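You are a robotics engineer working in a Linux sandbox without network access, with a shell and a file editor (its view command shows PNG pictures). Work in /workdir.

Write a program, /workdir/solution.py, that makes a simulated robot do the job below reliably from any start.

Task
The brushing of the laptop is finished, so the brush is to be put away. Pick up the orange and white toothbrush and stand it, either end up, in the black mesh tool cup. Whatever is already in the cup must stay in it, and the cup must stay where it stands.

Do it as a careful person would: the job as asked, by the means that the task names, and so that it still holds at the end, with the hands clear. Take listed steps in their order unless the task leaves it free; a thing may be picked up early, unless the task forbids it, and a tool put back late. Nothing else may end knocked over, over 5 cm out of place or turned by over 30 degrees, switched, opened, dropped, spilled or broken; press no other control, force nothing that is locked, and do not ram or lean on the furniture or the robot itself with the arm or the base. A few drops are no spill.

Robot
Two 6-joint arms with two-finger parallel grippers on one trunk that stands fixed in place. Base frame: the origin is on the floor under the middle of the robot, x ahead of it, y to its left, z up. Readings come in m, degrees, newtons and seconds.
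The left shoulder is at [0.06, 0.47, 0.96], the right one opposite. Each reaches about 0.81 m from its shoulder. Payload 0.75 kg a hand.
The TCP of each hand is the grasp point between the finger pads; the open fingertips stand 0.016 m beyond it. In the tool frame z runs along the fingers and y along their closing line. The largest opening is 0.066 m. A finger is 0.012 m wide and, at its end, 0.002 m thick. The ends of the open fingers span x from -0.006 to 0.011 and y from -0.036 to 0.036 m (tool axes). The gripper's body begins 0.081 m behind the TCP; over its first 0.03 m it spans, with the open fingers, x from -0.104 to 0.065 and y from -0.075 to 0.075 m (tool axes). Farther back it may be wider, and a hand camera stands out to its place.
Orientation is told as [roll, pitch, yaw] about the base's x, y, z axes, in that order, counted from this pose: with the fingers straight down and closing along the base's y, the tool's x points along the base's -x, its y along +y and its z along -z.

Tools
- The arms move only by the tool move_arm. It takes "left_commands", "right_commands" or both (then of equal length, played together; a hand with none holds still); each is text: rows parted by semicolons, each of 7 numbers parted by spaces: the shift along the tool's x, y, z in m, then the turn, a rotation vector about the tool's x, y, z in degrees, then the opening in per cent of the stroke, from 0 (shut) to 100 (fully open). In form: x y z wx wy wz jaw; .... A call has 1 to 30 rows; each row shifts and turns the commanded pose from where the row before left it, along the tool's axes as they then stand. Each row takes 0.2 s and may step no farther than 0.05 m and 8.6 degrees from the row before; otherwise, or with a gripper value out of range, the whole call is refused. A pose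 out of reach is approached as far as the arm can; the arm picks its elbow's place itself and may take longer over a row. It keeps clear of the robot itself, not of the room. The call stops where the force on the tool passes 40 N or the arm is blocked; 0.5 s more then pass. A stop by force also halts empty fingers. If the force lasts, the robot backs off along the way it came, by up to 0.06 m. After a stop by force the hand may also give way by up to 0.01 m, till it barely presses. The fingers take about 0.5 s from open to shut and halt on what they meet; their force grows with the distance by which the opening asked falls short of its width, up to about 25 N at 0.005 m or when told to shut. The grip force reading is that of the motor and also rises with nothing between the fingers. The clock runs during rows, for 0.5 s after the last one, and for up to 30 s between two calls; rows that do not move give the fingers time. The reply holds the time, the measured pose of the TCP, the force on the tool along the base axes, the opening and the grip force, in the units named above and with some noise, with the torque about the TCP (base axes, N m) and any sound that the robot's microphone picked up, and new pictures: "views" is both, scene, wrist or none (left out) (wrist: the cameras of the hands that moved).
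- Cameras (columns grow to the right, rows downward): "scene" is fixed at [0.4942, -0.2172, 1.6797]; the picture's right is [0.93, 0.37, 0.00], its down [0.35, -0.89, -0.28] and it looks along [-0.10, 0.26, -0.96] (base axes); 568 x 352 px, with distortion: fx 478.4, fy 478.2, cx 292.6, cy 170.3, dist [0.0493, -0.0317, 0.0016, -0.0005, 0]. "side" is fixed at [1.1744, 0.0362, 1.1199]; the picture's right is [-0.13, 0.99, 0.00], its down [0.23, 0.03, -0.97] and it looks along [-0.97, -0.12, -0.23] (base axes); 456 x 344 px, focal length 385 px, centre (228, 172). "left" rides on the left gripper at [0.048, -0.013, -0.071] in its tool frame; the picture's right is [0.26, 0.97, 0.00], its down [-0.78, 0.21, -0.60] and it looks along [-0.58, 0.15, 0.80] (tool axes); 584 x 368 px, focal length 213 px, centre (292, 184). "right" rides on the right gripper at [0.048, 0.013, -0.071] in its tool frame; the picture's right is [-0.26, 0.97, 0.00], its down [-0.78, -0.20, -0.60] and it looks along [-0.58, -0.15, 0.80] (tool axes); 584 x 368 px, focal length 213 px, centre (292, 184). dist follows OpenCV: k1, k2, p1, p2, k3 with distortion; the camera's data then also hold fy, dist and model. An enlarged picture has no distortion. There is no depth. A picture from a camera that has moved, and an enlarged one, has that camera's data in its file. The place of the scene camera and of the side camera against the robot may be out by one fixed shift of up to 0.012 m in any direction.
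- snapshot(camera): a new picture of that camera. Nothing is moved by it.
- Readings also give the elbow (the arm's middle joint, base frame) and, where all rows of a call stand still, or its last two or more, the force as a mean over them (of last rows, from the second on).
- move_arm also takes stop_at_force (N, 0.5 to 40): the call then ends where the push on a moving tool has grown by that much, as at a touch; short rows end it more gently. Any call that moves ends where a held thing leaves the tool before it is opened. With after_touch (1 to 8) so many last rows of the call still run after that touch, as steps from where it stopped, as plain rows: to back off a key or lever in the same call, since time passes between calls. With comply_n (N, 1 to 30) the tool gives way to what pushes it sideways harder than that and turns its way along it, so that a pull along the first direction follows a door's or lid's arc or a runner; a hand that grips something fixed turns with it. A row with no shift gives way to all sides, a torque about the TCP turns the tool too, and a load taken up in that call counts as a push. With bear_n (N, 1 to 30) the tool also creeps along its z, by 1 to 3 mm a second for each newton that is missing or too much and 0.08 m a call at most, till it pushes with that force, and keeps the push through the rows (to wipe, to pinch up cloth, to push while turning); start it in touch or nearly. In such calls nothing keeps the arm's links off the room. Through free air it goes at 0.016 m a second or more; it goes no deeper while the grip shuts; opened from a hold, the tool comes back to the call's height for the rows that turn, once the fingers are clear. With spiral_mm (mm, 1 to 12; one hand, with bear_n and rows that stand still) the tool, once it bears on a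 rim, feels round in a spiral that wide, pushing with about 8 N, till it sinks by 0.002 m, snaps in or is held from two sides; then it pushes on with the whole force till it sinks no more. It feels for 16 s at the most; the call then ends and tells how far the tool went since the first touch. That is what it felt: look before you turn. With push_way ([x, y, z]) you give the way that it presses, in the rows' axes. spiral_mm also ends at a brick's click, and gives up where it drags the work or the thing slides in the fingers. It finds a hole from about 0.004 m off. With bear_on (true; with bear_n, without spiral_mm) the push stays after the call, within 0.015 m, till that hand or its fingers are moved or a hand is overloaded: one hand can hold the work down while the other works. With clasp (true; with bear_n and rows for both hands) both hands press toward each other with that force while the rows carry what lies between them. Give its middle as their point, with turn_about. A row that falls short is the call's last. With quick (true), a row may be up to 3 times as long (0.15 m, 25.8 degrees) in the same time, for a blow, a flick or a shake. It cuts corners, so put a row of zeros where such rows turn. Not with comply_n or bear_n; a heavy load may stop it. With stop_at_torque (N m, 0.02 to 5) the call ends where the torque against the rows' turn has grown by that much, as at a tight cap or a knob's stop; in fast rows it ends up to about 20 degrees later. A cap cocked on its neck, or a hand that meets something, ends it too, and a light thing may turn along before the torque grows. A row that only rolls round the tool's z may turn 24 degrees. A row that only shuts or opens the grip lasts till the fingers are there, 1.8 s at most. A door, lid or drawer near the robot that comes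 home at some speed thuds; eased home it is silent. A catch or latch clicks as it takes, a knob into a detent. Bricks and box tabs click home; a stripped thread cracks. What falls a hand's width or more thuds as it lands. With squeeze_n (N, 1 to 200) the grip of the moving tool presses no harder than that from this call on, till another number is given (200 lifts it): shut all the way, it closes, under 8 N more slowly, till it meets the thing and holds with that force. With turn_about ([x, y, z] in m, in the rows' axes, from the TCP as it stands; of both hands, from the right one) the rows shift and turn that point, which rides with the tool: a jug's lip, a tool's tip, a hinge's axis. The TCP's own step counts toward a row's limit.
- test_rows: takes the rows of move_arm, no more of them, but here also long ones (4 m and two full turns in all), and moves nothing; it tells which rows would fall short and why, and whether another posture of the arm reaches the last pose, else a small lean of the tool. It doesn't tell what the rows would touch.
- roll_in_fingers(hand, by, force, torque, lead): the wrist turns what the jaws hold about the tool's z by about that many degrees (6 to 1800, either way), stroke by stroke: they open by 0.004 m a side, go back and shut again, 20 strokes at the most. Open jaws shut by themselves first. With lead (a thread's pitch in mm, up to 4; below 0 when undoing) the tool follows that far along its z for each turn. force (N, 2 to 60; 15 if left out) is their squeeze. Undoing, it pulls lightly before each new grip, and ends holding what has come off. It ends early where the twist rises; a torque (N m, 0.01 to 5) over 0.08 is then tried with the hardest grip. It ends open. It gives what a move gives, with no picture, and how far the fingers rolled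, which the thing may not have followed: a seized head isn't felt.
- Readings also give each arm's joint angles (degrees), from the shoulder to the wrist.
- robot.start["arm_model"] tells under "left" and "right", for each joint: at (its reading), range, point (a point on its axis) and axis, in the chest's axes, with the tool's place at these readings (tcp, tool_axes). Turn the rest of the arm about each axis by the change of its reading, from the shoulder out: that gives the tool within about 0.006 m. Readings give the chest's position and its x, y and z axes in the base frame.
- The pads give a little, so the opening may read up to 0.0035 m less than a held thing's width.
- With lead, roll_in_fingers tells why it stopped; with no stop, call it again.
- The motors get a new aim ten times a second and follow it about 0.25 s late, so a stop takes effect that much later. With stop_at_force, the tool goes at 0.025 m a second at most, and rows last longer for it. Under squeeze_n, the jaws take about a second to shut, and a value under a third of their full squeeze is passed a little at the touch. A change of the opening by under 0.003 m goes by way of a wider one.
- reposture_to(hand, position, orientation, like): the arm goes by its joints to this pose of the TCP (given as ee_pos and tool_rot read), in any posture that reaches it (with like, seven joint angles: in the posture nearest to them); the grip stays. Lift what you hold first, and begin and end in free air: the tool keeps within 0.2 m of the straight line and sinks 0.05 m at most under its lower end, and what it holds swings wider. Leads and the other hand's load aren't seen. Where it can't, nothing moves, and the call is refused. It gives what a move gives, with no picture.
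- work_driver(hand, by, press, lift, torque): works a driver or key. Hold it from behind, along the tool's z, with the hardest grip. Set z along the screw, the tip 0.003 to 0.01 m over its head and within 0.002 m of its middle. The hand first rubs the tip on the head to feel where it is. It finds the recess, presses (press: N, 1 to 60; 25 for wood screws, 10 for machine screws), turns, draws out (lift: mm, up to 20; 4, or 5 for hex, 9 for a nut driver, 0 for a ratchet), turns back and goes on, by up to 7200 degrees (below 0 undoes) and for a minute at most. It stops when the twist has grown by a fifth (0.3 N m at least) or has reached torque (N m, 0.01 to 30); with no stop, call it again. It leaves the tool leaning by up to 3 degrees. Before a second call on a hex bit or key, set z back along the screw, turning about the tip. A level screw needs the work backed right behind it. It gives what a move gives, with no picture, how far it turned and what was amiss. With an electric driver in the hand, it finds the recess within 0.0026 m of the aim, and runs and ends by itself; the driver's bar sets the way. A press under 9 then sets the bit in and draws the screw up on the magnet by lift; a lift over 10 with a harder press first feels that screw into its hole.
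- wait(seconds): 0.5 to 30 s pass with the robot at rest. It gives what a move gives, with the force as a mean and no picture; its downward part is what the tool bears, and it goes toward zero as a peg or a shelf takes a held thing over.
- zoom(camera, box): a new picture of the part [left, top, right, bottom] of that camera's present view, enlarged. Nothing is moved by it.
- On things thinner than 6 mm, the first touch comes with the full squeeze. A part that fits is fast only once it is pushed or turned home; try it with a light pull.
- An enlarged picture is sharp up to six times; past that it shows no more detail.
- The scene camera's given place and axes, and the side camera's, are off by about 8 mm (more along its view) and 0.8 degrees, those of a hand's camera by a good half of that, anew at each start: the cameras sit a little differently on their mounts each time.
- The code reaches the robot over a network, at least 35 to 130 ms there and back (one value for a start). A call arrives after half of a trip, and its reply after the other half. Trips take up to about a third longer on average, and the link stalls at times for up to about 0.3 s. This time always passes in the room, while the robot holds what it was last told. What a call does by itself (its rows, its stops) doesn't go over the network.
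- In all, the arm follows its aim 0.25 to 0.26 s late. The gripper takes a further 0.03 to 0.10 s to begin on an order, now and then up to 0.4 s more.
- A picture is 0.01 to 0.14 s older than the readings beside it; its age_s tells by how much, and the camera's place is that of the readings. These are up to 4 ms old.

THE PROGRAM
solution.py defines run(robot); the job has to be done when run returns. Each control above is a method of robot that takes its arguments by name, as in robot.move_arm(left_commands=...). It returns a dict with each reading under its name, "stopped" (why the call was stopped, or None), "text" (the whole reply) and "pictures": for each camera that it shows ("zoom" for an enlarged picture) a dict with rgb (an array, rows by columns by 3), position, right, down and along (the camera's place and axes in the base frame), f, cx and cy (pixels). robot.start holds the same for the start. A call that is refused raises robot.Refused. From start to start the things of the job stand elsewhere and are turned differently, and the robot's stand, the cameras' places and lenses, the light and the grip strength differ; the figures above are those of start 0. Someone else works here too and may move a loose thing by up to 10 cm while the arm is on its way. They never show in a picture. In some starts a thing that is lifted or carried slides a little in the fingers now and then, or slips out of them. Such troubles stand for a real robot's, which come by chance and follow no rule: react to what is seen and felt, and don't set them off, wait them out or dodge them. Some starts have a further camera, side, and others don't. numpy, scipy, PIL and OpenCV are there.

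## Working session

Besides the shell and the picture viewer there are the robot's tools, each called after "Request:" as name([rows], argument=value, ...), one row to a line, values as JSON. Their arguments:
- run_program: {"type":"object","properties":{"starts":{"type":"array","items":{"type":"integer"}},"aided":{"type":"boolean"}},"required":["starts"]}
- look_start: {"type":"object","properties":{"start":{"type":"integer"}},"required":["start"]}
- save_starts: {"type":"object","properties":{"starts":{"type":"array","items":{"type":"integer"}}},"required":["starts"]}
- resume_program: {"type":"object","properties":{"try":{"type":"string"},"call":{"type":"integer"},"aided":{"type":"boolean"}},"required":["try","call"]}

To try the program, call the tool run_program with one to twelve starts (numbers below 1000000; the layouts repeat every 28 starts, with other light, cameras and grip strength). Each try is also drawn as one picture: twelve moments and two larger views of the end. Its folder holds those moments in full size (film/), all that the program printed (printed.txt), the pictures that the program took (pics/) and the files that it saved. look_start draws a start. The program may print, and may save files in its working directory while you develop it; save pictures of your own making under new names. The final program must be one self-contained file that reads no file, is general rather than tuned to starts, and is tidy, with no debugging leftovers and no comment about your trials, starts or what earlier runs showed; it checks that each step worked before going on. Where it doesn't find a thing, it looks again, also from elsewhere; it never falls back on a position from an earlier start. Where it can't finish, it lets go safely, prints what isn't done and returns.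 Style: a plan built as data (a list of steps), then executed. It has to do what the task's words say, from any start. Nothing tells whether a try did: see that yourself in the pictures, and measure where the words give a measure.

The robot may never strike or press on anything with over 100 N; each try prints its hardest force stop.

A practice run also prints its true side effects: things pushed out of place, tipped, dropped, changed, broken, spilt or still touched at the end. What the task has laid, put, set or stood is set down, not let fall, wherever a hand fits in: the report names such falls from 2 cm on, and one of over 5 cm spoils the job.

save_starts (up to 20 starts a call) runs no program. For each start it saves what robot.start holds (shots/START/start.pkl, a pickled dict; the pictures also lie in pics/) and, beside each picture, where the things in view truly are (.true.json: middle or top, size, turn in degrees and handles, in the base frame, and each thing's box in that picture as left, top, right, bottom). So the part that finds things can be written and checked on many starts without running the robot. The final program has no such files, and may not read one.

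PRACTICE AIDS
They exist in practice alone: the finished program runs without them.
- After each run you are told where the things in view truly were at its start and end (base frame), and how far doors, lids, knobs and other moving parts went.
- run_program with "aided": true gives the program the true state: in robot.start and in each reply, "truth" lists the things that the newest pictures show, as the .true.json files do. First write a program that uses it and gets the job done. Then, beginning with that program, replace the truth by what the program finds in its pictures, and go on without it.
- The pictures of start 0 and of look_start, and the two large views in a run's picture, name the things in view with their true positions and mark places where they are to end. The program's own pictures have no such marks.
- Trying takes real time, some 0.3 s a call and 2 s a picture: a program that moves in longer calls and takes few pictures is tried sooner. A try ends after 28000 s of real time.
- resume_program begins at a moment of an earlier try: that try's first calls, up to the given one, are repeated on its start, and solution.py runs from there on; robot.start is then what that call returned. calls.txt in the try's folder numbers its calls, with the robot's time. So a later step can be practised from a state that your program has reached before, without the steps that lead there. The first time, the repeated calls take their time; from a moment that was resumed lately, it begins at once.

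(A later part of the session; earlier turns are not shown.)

Request:
run_program(starts=[12070,13107,16218,20366,22440,23477,24514], aided=false)

```text
start 12070: the program ran to its end; ended at 80 s after 61 calls; force stops 0; side effects: none; picture: runs/024_start12070/film.png
truly, at the start (base frame, m): orange toothbrush middle [0.513, -0.031, 0.777], turned -22.0 degrees; mesh tool cup middle [0.53, -0.13, 0.82], turned -90.0 degrees; teal precision screwdriver middle [0.524, -0.146, 0.84], turned -98.0 degrees; grey precision screwdriver middle [0.54, -0.123, 0.83], turned -143.0 degrees; wad of old tape middle [0.519, -0.211, 0.775]; right arrow key middle [0.547, 0.106, 0.787], slid to -0.0 (shut 0.0, open 0.001); right click key middle [0.49, 0.227, 0.787], slid to -0.0 (shut 0.0, open 0.001); down arrow key middle [0.548, 0.126, 0.787], slid to -0.0 (shut 0.0, open 0.001); page down key middle [0.559, 0.105, 0.787], slid to -0.0 (shut 0.0, open 0.001); left arrow key middle [0.548, 0.146, 0.787], slid to -0.0 (shut 0.0, open 0.001); up arrow key middle [0.56, 0.125, 0.787], slid to -0.0 (shut 0.0, open 0.001); page up key middle [0.56, 0.146, 0.787], slid to -0.0 (shut 0.0, open 0.001); right ctrl key middle [0.558, 0.165, 0.787], slid to -0.0 (shut 0.0, open 0.001); right shift key middle [0.575, 0.119, 0.787], slid to -0.0 (shut 0.0, open 0.001); menu key middle [0.559, 0.183, 0.787], slid to -0.0 (shut 0.0, open 0.001); touchpad middle [0.518, 0.246, 0.787], slid to -0.0 (shut 0.0, open 0.001)
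truly, at the end (base frame, m): orange toothbrush middle [0.513, -0.114, 0.855], turned -30.0 degrees; mesh tool cup middle [0.53, -0.13, 0.82], turned -90.0 degrees; teal precision screwdriver middle [0.527, -0.144, 0.837], turned -100.0 degrees; right click key middle [0.49, 0.227, 0.787], slid to -0.0 (shut 0.0, open 0.001); touchpad middle [0.518, 0.246, 0.787], slid to -0.0 (shut 0.0, open 0.001); wad of old tape middle [0.5, -0.48, 0.775]; wad of old tape middle [0.519, -0.211, 0.775]; fn key middle [0.562, 0.329, 0.787], slid to -0.0 (shut 0.0, open 0.001); home key middle [0.562, 0.314, 0.787], slid to -0.0 (shut 0.0, open 0.001); left ctrl key middle [0.562, 0.348, 0.787], slid to -0.0 (shut 0.0, open 0.001); left alt key middle [0.561, 0.297, 0.787], slid to -0.0 (shut 0.0, open 0.001); grey precision screwdriver middle [0.545, -0.121, 0.831], turned -133.0 degrees; space key middle [0.56, 0.248, 0.787], slid to -0.0 (shut 0.0, open 0.001); letter z key middle [0.579, 0.319, 0.787], slid to -0.0 (shut 0.0, open 0.001); left shift key middle [0.58, 0.343, 0.787], slid to -0.0 (shut 0.0, open 0.001); letter x key middle [0.579, 0.3, 0.787], slid to -0.0 (shut 0.0, open 0.001)
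truly, parts that move: right arrow key slides from 0 (shut) to 1 (open) mm: -0 at the start, -0 to -0 on the way, -0 at the end; right click key slides from 0 (shut) to 1 (open) mm: -0 at the start, -0 to -0 on the way, -0 at the end; down arrow key slides from 0 (shut) to 1 (open) mm: -0 at the start, -0 to -0 on the way, -0 at the end; page down key slides from 0 (shut) to 1 (open) mm: -0 at the start, -0 to -0 on the way, -0 at the end; left arrow key slides from 0 (shut) to 1 (open) mm: -0 at the start, -0 to -0 on the way, -0 at the end; up arrow key slides from 0 (shut) to 1 (open) mm: -0 at the start, -0 to -0 on the way, -0 at the end; page up key slides from 0 (shut) to 1 (open) mm: -0 at the start, -0 to -0 on the way, -0 at the end; right ctrl key slides from 0 (shut) to 1 (open) mm: -0 at the start, -0 to -0 on the way, -0 at the end
The toothbrush stands in the cup.

start 13107: the program ran to its end; ended at 78 s after 60 calls; force stops 0; side effects: none; picture: runs/024_start13107/film.png
truly, at the start (base frame, m): orange toothbrush middle [0.551, 0.029, 0.777], turned -163.0 degrees; mesh tool cup middle [0.53, -0.13, 0.82], turned -90.0 degrees; teal precision screwdriver middle [0.524, -0.146, 0.84], turned -98.0 degrees; grey precision screwdriver middle [0.54, -0.123, 0.83], turned -143.0 degrees; wad of old tape middle [0.519, -0.211, 0.775]; right click key middle [0.49, 0.227, 0.787], slid to -0.0 (shut 0.0, open 0.001); right arrow key middle [0.547, 0.106, 0.787], slid to -0.0 (shut 0.0, open 0.001); down arrow key middle [0.548, 0.126, 0.787], slid to -0.0 (shut 0.0, open 0.001); left arrow key middle [0.548, 0.146, 0.787], slid to -0.0 (shut 0.0, open 0.001); page down key middle [0.559, 0.105, 0.787], slid to -0.0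 (shut 0.0, open 0.001); up arrow key middle [0.56, 0.125, 0.787], slid to -0.0 (shut 0.0, open 0.001); touchpad middle [0.518, 0.246, 0.787], slid to -0.0 (shut 0.0, open 0.001); page up key middle [0.56, 0.146, 0.787], slid to -0.0 (shut 0.0, open 0.001); right ctrl key middle [0.558, 0.165, 0.787], slid to -0.0 (shut 0.0, open 0.001); menu key middle [0.559, 0.183, 0.787], slid to -0.0 (shut 0.0, open 0.001); right shift key middle [0.575, 0.119, 0.787], slid to -0.0 (shut 0.0, open 0.001)
truly, at the end (base frame, m): orange toothbrush middle [0.507, -0.129, 0.852], turned -149.0 degrees; mesh tool cup middle [0.53, -0.13, 0.82], turned -90.0 degrees; row of bristles middle [0.463, -0.153, 0.929], turned to 0.0 degrees (shut -55.0, open 55.0); row of bristles middle [0.464, -0.152, 0.926], turned to 0.0 degrees (shut -55.0, open 55.0); row of bristles middle [0.466, -0.151, 0.924], turned to 0.0 degrees (shut -55.0, open 55.0); row of bristles middle [0.467, -0.15, 0.921], turned to 0.0 degrees (shut -55.0, open 55.0); row of bristles middle [0.469, -0.15, 0.919], turned to 0.0 degrees (shut -55.0, open 55.0); row of bristles middle [0.47, -0.149, 0.916], turned to 0.0 degrees (shut -55.0, open 55.0); row of bristles middle [0.472, -0.148, 0.914], turned to 0.0 degrees (shut -55.0, open 55.0); row of bristles middle [0.473, -0.147, 0.911], turned to 0.0 degrees (shut -55.0, open 55.0); row of bristles middle [0.475, -0.146, 0.909], turned to 0.0 degrees (shut -55.0, open 55.0); teal precision screwdriver middle [0.524, -0.146, 0.84], turned -99.0 degrees; right click key middle [0.49, 0.227, 0.787], slid to -0.0 (shut 0.0, open 0.001); touchpad middle [0.518, 0.246, 0.787], slid to -0.0 (shut 0.0, open 0.001); wad of old tape middle [0.5, -0.48, 0.775]; wad of old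 tape middle [0.519, -0.211, 0.775]
truly, parts that move: right click key slides from 0 (shut) to 1 (open) mm: -0 at the start, -0 to -0 on the way, -0 at the end; right arrow key slides from 0 (shut) to 1 (open) mm: -0 at the start, -0 to -0 on the way, -0 at the end; down arrow key slides from 0 (shut) to 1 (open) mm: -0 at the start, -0 to -0 on the way, -0 at the end; left arrow key slides from 0 (shut) to 1 (open) mm: -0 at the start, -0 to -0 on the way, -0 at the end; page down key slides from 0 (shut) to 1 (open) mm: -0 at the start, -0 to -0 on the way, -0 at the end; up arrow key slides from 0 (shut) to 1 (open) mm: -0 at the start, -0 to -0 on the way, -0 at the end; touchpad slides from 0 (shut) to 1 (open) mm: -0 at the start, -0 to -0 on the way, -0 at the end; page up key slides from 0 (shut) to 1 (open) mm: -0 at the start, -0 to -0 on the way, -0 at the end
The toothbrush stands in the cup.

start 16218: the program ran to its end; ended at 89 s after 64 calls; force stops 0; side effects: none; picture: runs/024_start16218/film.png
truly, at the start (base frame, m): orange toothbrush middle [0.592, -0.011, 0.777], turned 31.0 degrees; mesh tool cup middle [0.58, -0.13, 0.82], turned -90.0 degrees; teal precision screwdriver middle [0.574, -0.146, 0.84], turned -98.0 degrees; grey precision screwdriver middle [0.59, -0.123, 0.83], turned -143.0 degrees; wad of old tape middle [0.569, -0.211, 0.775]; right click key middle [0.541, 0.227, 0.787], slid to -0.0 (shut 0.0, open 0.001); right arrow key middle [0.597, 0.105, 0.787], slid to -0.0 (shut 0.0, open 0.001); down arrow key middle [0.598, 0.126, 0.787], slid to -0.0 (shut 0.0, open 0.001); left arrow key middle [0.598, 0.146, 0.787], slid to -0.0 (shut 0.0, open 0.001)
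truly, at the end (base frame, m): orange toothbrush middle [0.551, -0.106, 0.867], turned -43.0 degrees; mesh tool cup middle [0.579, -0.127, 0.82], turned -86.0 degrees; teal precision screwdriver middle [0.574, -0.143, 0.84], turned -95.0 degrees; right click key middle [0.541, 0.227, 0.787], slid to -0.0 (shut 0.0, open 0.001); touchpad middle [0.568, 0.246, 0.787], slid to -0.0 (shut 0.0, open 0.001); wad of old tape middle [0.55, -0.48, 0.775]; wad of old tape middle [0.569, -0.211, 0.775]; grey precision screwdriver middle [0.589, -0.119, 0.83], turned -139.0 degrees; left ctrl key middle [0.612, 0.348, 0.787], slid to -0.0 (shut 0.0, open 0.001); left alt key middle [0.611, 0.297, 0.787], slid to -0.0 (shut 0.0, open 0.001)
truly, parts that move: right click key slides from 0 (shut) to 1 (open) mm: -0 at the start, -0 to -0 on the way, -0 at the end; right arrow key slides from 0 (shut) to 1 (open) mm: -0 at the start, -0 to -0 on the way, -0 at the end; down arrow key slides from 0 (shut) to 1 (open) mm: -0 at the start, -0 to -0 on the way, -0 at the end; left arrow key slides from 0 (shut) to 1 (open) mm: -0 at the start, -0 to -0 on the way, -0 at the end; touchpad slides from 0 (shut) to 1 (open) mm: -0 at the start, -0 to -0 on the way, -0 at the end; left ctrl key slides from 0 (shut) to 1 (open) mm: -0 at the start, -0 to -0 on the way, -0 at the end; left alt key slides from 0 (shut) to 1 (open) mm: -0 at the start, -0 to -0 on the way, -0 at the end; space key slides from 0 (shut) to 1 (open) mm: -0 at the start, -0 to -0 on the way, -0 at the end
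The toothbrush stands in the cup.

start 20366: the program ran to its end; ended at 87 s after 61 calls; force stops 0; side effects: none; picture: runs/024_start20366/film.png
truly, at the start (base frame, m): orange toothbrush middle [0.589, 0.089, 0.779], turned 179.0 degrees; mesh tool cup middle [0.58, -0.08, 0.82], turned -90.0 degrees; right click key middle [0.54, 0.277, 0.787], slid to -0.0 (shut 0.0, open 0.001); teal precision screwdriver middle [0.574, -0.096, 0.84], turned -98.0 degrees; right arrow key middle [0.597, 0.156, 0.787], slid to -0.0 (shut 0.0, open 0.001); grey precision screwdriver middle [0.59, -0.073, 0.83], turned -143.0 degrees; down arrow key middle [0.598, 0.176, 0.787], slid to -0.0 (shut 0.0, open 0.001); left arrow key middle [0.598, 0.196, 0.787], slid to -0.0 (shut 0.0, open 0.001); page down key middle [0.609, 0.155, 0.787], slid to -0.0 (shut 0.0, open 0.001); up arrow key middle [0.61, 0.175, 0.787], slid to -0.0 (shut 0.0, open 0.001); page up key middle [0.61, 0.196, 0.787], slid to -0.0 (shut 0.0, open 0.001); touchpad middle [0.568, 0.296, 0.787], slid to -0.0 (shut 0.0, open 0.001); right ctrl key middle [0.608, 0.215, 0.787], slid to -0.0 (shut 0.0, open 0.001); menu key middle [0.609, 0.233, 0.787], slid to -0.0 (shut 0.0, open 0.001); right shift key middle [0.625, 0.169, 0.787], slid to -0.0 (shut 0.0, open 0.001); right alt key middle [0.609, 0.249, 0.787], slid to -0.0 (shut 0.0, open 0.001)
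truly, at the end (base frame, m): orange toothbrush middle [0.55, -0.063, 0.865], turned 143.0 degrees; mesh tool cup middle [0.58, -0.08, 0.82], turned -90.0 degrees; right click key middle [0.54, 0.277, 0.787], slid to -0.0 (shut 0.0, open 0.001); row of bristles middle [0.534, -0.049, 0.954], turned to 0.0 degrees (shut -55.0, open 55.0); row of bristles middle [0.534, -0.049, 0.951], turned to 0.0 degrees (shut -55.0, open 55.0); row of bristles middle [0.535, -0.05, 0.948], turned to 0.0 degrees (shut -55.0, open 55.0); row of bristles middle [0.535, -0.05, 0.945], turned to 0.0 degrees (shut -55.0, open 55.0); row of bristles middle [0.536, -0.051, 0.942], turned to 0.0 degrees (shut -55.0, open 55.0); touchpad middle [0.568, 0.296, 0.787], slid to -0.0 (shut 0.0, open 0.001); teal precision screwdriver middle [0.574, -0.096, 0.84], turned -98.0 degrees; wad of old tape middle [0.55, -0.43, 0.775]; ink pad middle [0.445, -0.58, 0.76], turned -90.0 degrees; space key middle [0.61, 0.298, 0.787], slid to -0.0 (shut 0.0, open 0.001)
truly, parts that move: right click key slides from 0 (shut) to 1 (open) mm: -0 at the start, -0 to -0 on the way, -0 at the end; right arrow key slides from 0 (shut) to 1 (open) mm: -0 at the start, -0 to -0 on the way, -0 at the end; down arrow key slides from 0 (shut) to 1 (open) mm: -0 at the start, -0 to -0 on the way, -0 at the end; left arrow key slides from 0 (shut) to 1 (open) mm: -0 at the start, -0 to -0 on the way, -0 at the end; page down key slides from 0 (shut) to 1 (open) mm: -0 at the start, -0 to -0 on the way, -0 at the end; up arrow key slides from 0 (shut) to 1 (open) mm: -0 at the start, -0 to -0 on the way, -0 at the end; page up key slides from 0 (shut) to 1 (open) mm: -0 at the start, -0 to -0 on the way, -0 at the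 end; touchpad slides from 0 (shut) to 1 (open) mm: -0 at the start, -0 to -0 on the way, -0 at the end
The toothbrush stands in the cup.

start 22440: the program ran to its end; ended at 76 s after 57 calls; force stops 0; side effects: none; picture: runs/024_start22440/film.png
truly, at the start (base frame, m): orange toothbrush middle [0.541, -0.005, 0.777], turned -160.0 degrees; mesh tool cup middle [0.53, -0.13, 0.82], turned -90.0 degrees; teal precision screwdriver middle [0.524, -0.146, 0.84], turned -98.0 degrees; grey precision screwdriver middle [0.54, -0.123, 0.83], turned -143.0 degrees; wad of old tape middle [0.519, -0.211, 0.775]; right click key middle [0.49, 0.227, 0.787], slid to -0.0 (shut 0.0, open 0.001); right arrow key middle [0.547, 0.106, 0.787], slid to -0.0 (shut 0.0, open 0.001); down arrow key middle [0.548, 0.126, 0.787], slid to -0.0 (shut 0.0, open 0.001); left arrow key middle [0.548, 0.146, 0.787], slid to -0.0 (shut 0.0, open 0.001); page down key middle [0.559, 0.105, 0.787], slid to -0.0 (shut 0.0, open 0.001); up arrow key middle [0.56, 0.125, 0.787], slid to -0.0 (shut 0.0, open 0.001); page up key middle [0.56, 0.146, 0.787], slid to -0.0 (shut 0.0, open 0.001); touchpad middle [0.518, 0.246, 0.787], slid to -0.0 (shut 0.0, open 0.001); right ctrl key middle [0.558, 0.165, 0.787], slid to -0.0 (shut 0.0, open 0.001); menu key middle [0.559, 0.183, 0.787], slid to -0.0 (shut 0.0, open 0.001); right shift key middle [0.575, 0.119, 0.787], slid to -0.0 (shut 0.0, open 0.001)
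truly, at the end (base frame, m): orange toothbrush middle [0.501, -0.12, 0.864], turned 156.0 degrees; mesh tool cup middle [0.53, -0.13, 0.82], turned -90.0 degrees; row of bristles middle [0.473, -0.105, 0.95], turned to 0.0 degrees (shut -55.0, open 55.0); row of bristles middle [0.474, -0.106, 0.947], turned to 0.0 degrees (shut -55.0, open 55.0); row of bristles middle [0.475, -0.106, 0.944], turned to 0.0 degrees (shut -55.0, open 55.0); row of bristles middle [0.476, -0.106, 0.941], turned to 0.0 degrees (shut -55.0, open 55.0); row of bristles middle [0.478, -0.107, 0.936], turned to 0.0 degrees (shut -55.0, open 55.0); teal precision screwdriver middle [0.524, -0.146, 0.84], turned -98.0 degrees; right click key middle [0.49, 0.227, 0.787], slid to -0.0 (shut 0.0, open 0.001); touchpad middle [0.518, 0.246, 0.787], slid to -0.0 (shut 0.0, open 0.001); fn key middle [0.562, 0.329, 0.787], slid to -0.0 (shut 0.0, open 0.001); home key middle [0.562, 0.314, 0.787], slid to -0.0 (shut 0.0, open 0.001); left ctrl key middle [0.562, 0.348, 0.787], slid to -0.0 (shut 0.0, open 0.001); left alt key middle [0.561, 0.297, 0.787], slid to -0.0 (shut 0.0, open 0.001); wad of old tape middle [0.5, -0.48, 0.775]; wad of old tape middle [0.519, -0.211, 0.775]
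truly, parts that move: right click key slides from 0 (shut) to 1 (open) mm: -0 at the start, -0 to -0 on the way, -0 at the end; right arrow key slides from 0 (shut) to 1 (open) mm: -0 at the start, -0 to -0 on the way, -0 at the end; down arrow key slides from 0 (shut) to 1 (open) mm: -0 at the start, -0 to -0 on the way, -0 at the end; left arrow key slides from 0 (shut) to 1 (open) mm: -0 at the start, -0 to -0 on the way, -0 at the end; page down key slides from 0 (shut) to 1 (open) mm: -0 at the start, -0 to -0 on the way, -0 at the end; up arrow key slides from 0 (shut) to 1 (open) mm: -0 at the start, -0 to -0 on the way, -0 at the end; page up key slides from 0 (shut) to 1 (open) mm: -0 at the start, -0 to -0 on the way, -0 at the end; touchpad slides from 0 (shut) to 1 (open) mm: -0 at the start, -0 to -0 on the way, -0 at the end
The toothbrush stands in the cup.

start 23477: the program ran to its end; ended at 77 s after 56 calls; force stops 0; side effects: none; picture: runs/024_start23477/film.png
truly, at the start (base frame, m): orange toothbrush middle [0.521, -0.032, 0.777], turned 5.0 degrees; mesh tool cup middle [0.53, -0.13, 0.82], turned -90.0 degrees; teal precision screwdriver middle [0.524, -0.146, 0.84], turned -98.0 degrees; grey precision screwdriver middle [0.54, -0.123, 0.83], turned -143.0 degrees; wad of old tape middle [0.519, -0.211, 0.775]; right click key middle [0.49, 0.227, 0.787], slid to -0.0 (shut 0.0, open 0.001); right arrow key middle [0.547, 0.106, 0.787], slid to -0.0 (shut 0.0, open 0.001); down arrow key middle [0.548, 0.126, 0.787], slid to -0.0 (shut 0.0, open 0.001); left arrow key middle [0.548, 0.146, 0.787], slid to -0.0 (shut 0.0, open 0.001); page down key middle [0.559, 0.105, 0.787], slid to -0.0 (shut 0.0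, open 0.001); up arrow key middle [0.56, 0.125, 0.787], slid to -0.0 (shut 0.0, open 0.001); page up key middle [0.56, 0.146, 0.787], slid to -0.0 (shut 0.0, open 0.001); right ctrl key middle [0.558, 0.165, 0.787], slid to -0.0 (shut 0.0, open 0.001); right shift key middle [0.575, 0.119, 0.787], slid to -0.0 (shut 0.0, open 0.001); touchpad middle [0.518, 0.246, 0.787], slid to -0.0 (shut 0.0, open 0.001); menu key middle [0.559, 0.183, 0.787], slid to -0.0 (shut 0.0, open 0.001)
truly, at the end (base frame, m): orange toothbrush middle [0.512, -0.115, 0.856], turned -14.0 degrees; mesh tool cup middle [0.53, -0.13, 0.82], turned -90.0 degrees; teal precision screwdriver middle [0.524, -0.146, 0.84], turned -98.0 degrees; right click key middle [0.49, 0.227, 0.787], slid to -0.0 (shut 0.0, open 0.001); touchpad middle [0.518, 0.246, 0.787], slid to -0.0 (shut 0.0, open 0.001); fn key middle [0.562, 0.329, 0.787], slid to -0.0 (shut 0.0, open 0.001); home key middle [0.562, 0.314, 0.787], slid to -0.0 (shut 0.0, open 0.001); left ctrl key middle [0.562, 0.348, 0.787], slid to -0.0 (shut 0.0, open 0.001); left alt key middle [0.561, 0.297, 0.787], slid to -0.0 (shut 0.0, open 0.001); wad of old tape middle [0.5, -0.48, 0.775]; wad of old tape middle [0.519, -0.211, 0.775]; space key middle [0.56, 0.248, 0.787], slid to -0.0 (shut 0.0, open 0.001); grey precision screwdriver middle [0.541, -0.123, 0.83], turned -141.0 degrees; letter z key middle [0.579, 0.319, 0.787], slid to -0.0 (shut 0.0, open 0.001); left shift key middle [0.58, 0.343, 0.787], slid to -0.0 (shut 0.0, open 0.001); letter x key middle [0.579, 0.3, 0.787], slid to -0.0 (shut 0.0, open 0.001)
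truly, parts that move: right click key slides from 0 (shut) to 1 (open) mm: -0 at the start, -0 to -0 on the way, -0 at the end; right arrow key slides from 0 (shut) to 1 (open) mm: -0 at the start, -0 to -0 on the way, -0 at the end; down arrow key slides from 0 (shut) to 1 (open) mm: -0 at the start, -0 to -0 on the way, -0 at the end; left arrow key slides from 0 (shut) to 1 (open) mm: -0 at the start, -0 to -0 on the way, -0 at the end; page down key slides from 0 (shut) to 1 (open) mm: -0 at the start, -0 to -0 on the way, -0 at the end; up arrow key slides from 0 (shut) to 1 (open) mm: -0 at the start, -0 to -0 on the way, -0 at the end; page up key slides from 0 (shut) to 1 (open) mm: -0 at the start, -0 to -0 on the way, -0 at the end; right ctrl key slides from 0 (shut) to 1 (open) mm: -0 at the start, -0 to -0 on the way, -0 at the end
The toothbrush stands in the cup.

start 24514: the program ran to its end; ended at 75 s after 57 calls; force stops 0; side effects: none; picture: runs/024_start24514/film.png
truly, at the start (base frame, m): orange toothbrush middle [0.538, 0.005, 0.777], turned 20.0 degrees; mesh tool cup middle [0.53, -0.13, 0.82], turned -90.0 degrees; teal precision screwdriver middle [0.524, -0.146, 0.84], turned -98.0 degrees; grey precision screwdriver middle [0.54, -0.123, 0.83], turned -143.0 degrees; right click key middle [0.49, 0.227, 0.787], slid to -0.0 (shut 0.0, open 0.001); right arrow key middle [0.547, 0.106, 0.787], slid to -0.0 (shut 0.0, open 0.001); wad of old tape middle [0.519, -0.211, 0.775]; down arrow key middle [0.548, 0.126, 0.787], slid to -0.0 (shut 0.0, open 0.001); left arrow key middle [0.548, 0.146, 0.787], slid to -0.0 (shut 0.0, open 0.001); page down key middle [0.559, 0.105, 0.787], slid to -0.0 (shut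 0.0, open 0.001); up arrow key middle [0.56, 0.125, 0.787], slid to -0.0 (shut 0.0, open 0.001); page up key middle [0.56, 0.146, 0.787], slid to -0.0 (shut 0.0, open 0.001); touchpad middle [0.518, 0.246, 0.787], slid to -0.0 (shut 0.0, open 0.001); right ctrl key middle [0.558, 0.165, 0.787], slid to -0.0 (shut 0.0, open 0.001); menu key middle [0.559, 0.183, 0.787], slid to -0.0 (shut 0.0, open 0.001); right shift key middle [0.575, 0.119, 0.787], slid to -0.0 (shut 0.0, open 0.001)
truly, at the end (base frame, m): orange toothbrush middle [0.502, -0.112, 0.866], turned -29.0 degrees; mesh tool cup middle [0.53, -0.13, 0.82], turned -90.0 degrees; teal precision screwdriver middle [0.524, -0.146, 0.84], turned -98.0 degrees; right click key middle [0.49, 0.227, 0.787], slid to -0.0 (shut 0.0, open 0.001); touchpad middle [0.518, 0.246, 0.787], slid to -0.0 (shut 0.0, open 0.001); wad of old tape middle [0.5, -0.48, 0.775]; wad of old tape middle [0.519, -0.211, 0.775]; grey precision screwdriver middle [0.541, -0.123, 0.83], turned -142.0 degrees; home key middle [0.562, 0.314, 0.787], slid to -0.0 (shut 0.0, open 0.001); fn key middle [0.562, 0.329, 0.787], slid to -0.0 (shut 0.0, open 0.001); left alt key middle [0.561, 0.297, 0.787], slid to -0.0 (shut 0.0, open 0.001); left ctrl key middle [0.562, 0.348, 0.787], slid to -0.0 (shut 0.0, open 0.001); space key middle [0.56, 0.248, 0.787], slid to -0.0 (shut 0.0, open 0.001); row of bristles middle [0.519, -0.124, 0.802], turned to -0.0 degrees (shut -55.0, open 55.0); row of bristles middle [0.52, -0.125, 0.799], turned to -0.0 degrees (shut -55.0, open 55.0); letter z key middle [0.579, 0.319, 0.787], slid to -0.0 (shut 0.0, open 0.001)
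truly, parts that move: right click key slides from 0 (shut) to 1 (open) mm: -0 at the start, -0 to -0 on the way, -0 at the end; right arrow key slides from 0 (shut) to 1 (open) mm: -0 at the start, -0 to -0 on the way, -0 at the end; down arrow key slides from 0 (shut) to 1 (open) mm: -0 at the start, -0 to -0 on the way, -0 at the end; left arrow key slides from 0 (shut) to 1 (open) mm: -0 at the start, -0 to -0 on the way, -0 at the end; page down key slides from 0 (shut) to 1 (open) mm: -0 at the start, -0 to -0 on the way, -0 at the end; up arrow key slides from 0 (shut) to 1 (open) mm: -0 at the start, -0 to -0 on the way, -0 at the end; page up key slides from 0 (shut) to 1 (open) mm: -0 at the start, -0 to -0 on the way, -0 at the end; touchpad slides from 0 (shut) to 1 (open) mm: -0 at the start, -0 to -0 on the way, -0 at the end
The toothbrush stands in the cup.
```

View /workdir/runs/024_start16218/film.png

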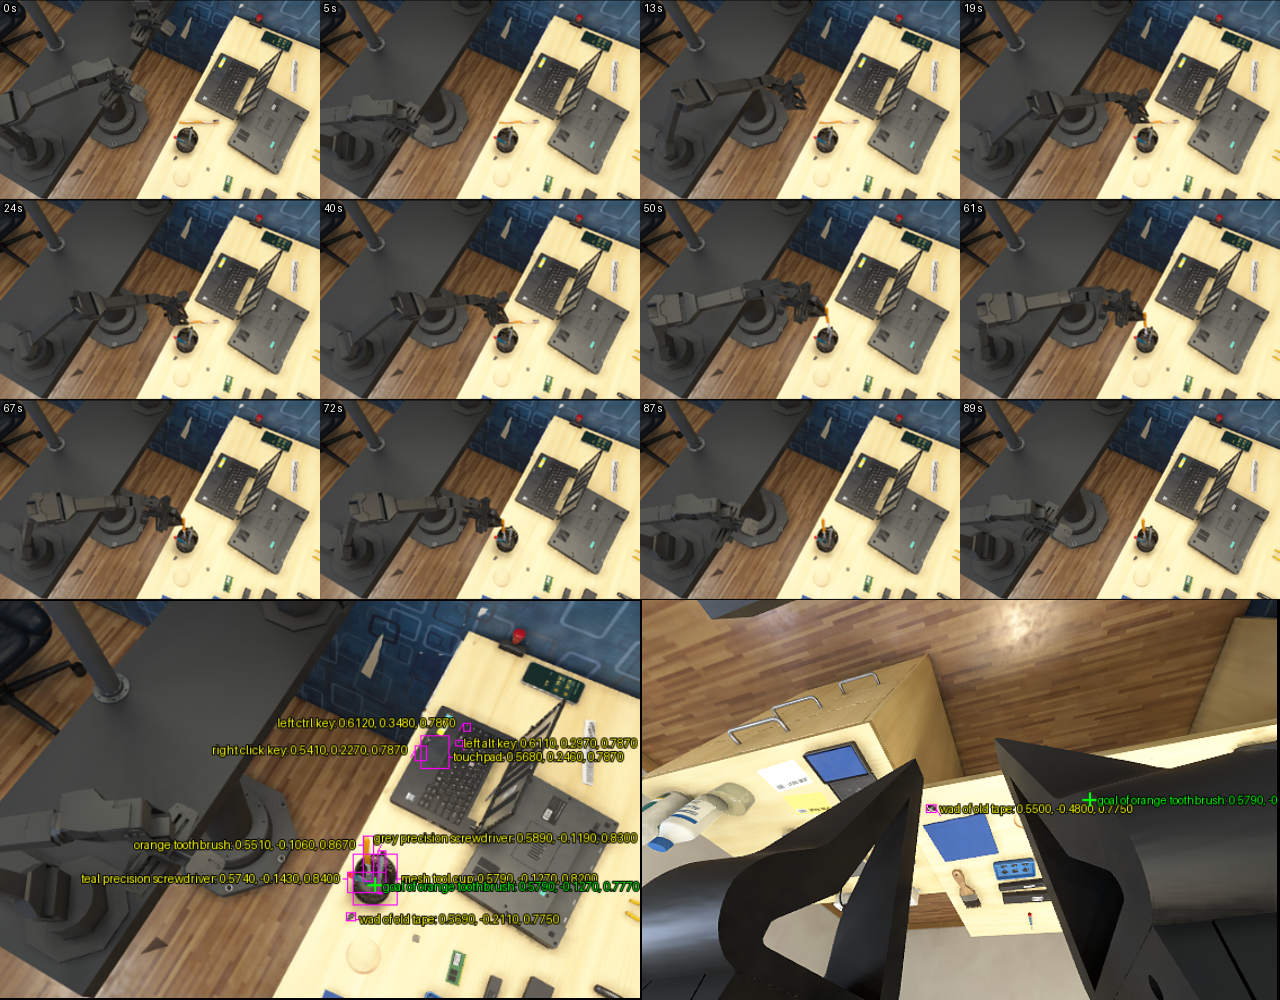

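```bash
cd /workdir/runs/024_start16218 && ls . film pics && cat printed.txt && cut -c1-220 calls.txt
```

```text
.:
calls.txt
film
film.png
pics
printed.txt
solution.py

film:
00_0s.png
01_5s.png
02_13s.png
03_19s.png
04_24s.png
05_40s.png
06_50s.png
07_61s.png
08_67s.png
09_72s.png
10_87s.png
11_89s.png

pics:
000_left.json
000_left.png
000_right.json
000_right.png
000_scene.json
000_scene.png
000_side.json
000_side.png
004_scene.json
004_scene.png
005_zoom.json
005_zoom.png
006_zoom.json
006_zoom.png
009_zoom.json
009_zoom.png
010_zoom.json
010_zoom.png
011_right.json
011_right.png
013_right.json
013_right.png
015_right.json
015_right.png
039_zoom.json
039_zoom.png
042_zoom.json
042_zoom.png
045_zoom.json
045_zoom.png
049_zoom.json
049_zoom.png
051_zoom.json
051_zoom.png
054_zoom.json
054_zoom.png
077_zoom.json
077_zoom.png
The toothbrush stands in the cup.
1 3.0 s move_arm
2 5.3 s move_arm
3 5.5 s snapshot
4 5.9 s zoom
5 6.6 s zoom
6 12.5 s move_arm
7 12.7 s zoom
8 13.1 s zoom
9 13.2 s snapshot
10 15.2 s move_arm
11 15.4 s snapshot
12 16.9 s move_arm
13 17.0 s snapshot
14 18.7 s move_arm
15 19.8 s move_arm
16 20.6 s move_arm
17 21.6 s move_arm
18 22.5 s move_arm
19 23.5 s move_arm
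20 24.4 s move_arm
21 25.4 s move_arm
22 26.2 s move_arm
23 27.1 s move_arm
24 27.9 s move_arm
25 29.6 s move_arm
26 30.4 s move_arm
27 31.2 s move_arm
28 32.1 s move_arm
29 32.9 s move_arm
30 33.8 s move_arm
31 40.0 s move_arm
32 44.0 s move_arm
33 44.2 s zoom
34 50.2 s move_arm
35 50.3 s zoom
36 51.9 s move_arm
37 53.5 s move_arm
38 53.7 s zoom
39 55.3 s move_arm
40 56.4 s move_arm
41 56.5 s zoom
42 58.5 s move_arm
43 58.6 s zoom
44 61.4 s move_arm
45 61.6 s zoom
46 64.4 s move_arm
47 65.2 s move_arm
48 66.1 s move_arm
49 67.0 s move_arm
50 67.8 s move_arm
51 68.7 s move_arm
52 69.5 s move_arm
53 70.3 s move_arm
54 71.2 s move_arm
55 72.0 s move_arm
56 72.9 s move_arm
57 73.7 s move_arm
58 74.5 s move_arm
59 76.0 s move_arm
60 77.6 s move_arm
61 80.7 s move_arm
62 87.3 s move_arm
63 88.4 s move_arm
64 88.5 s zoom
```

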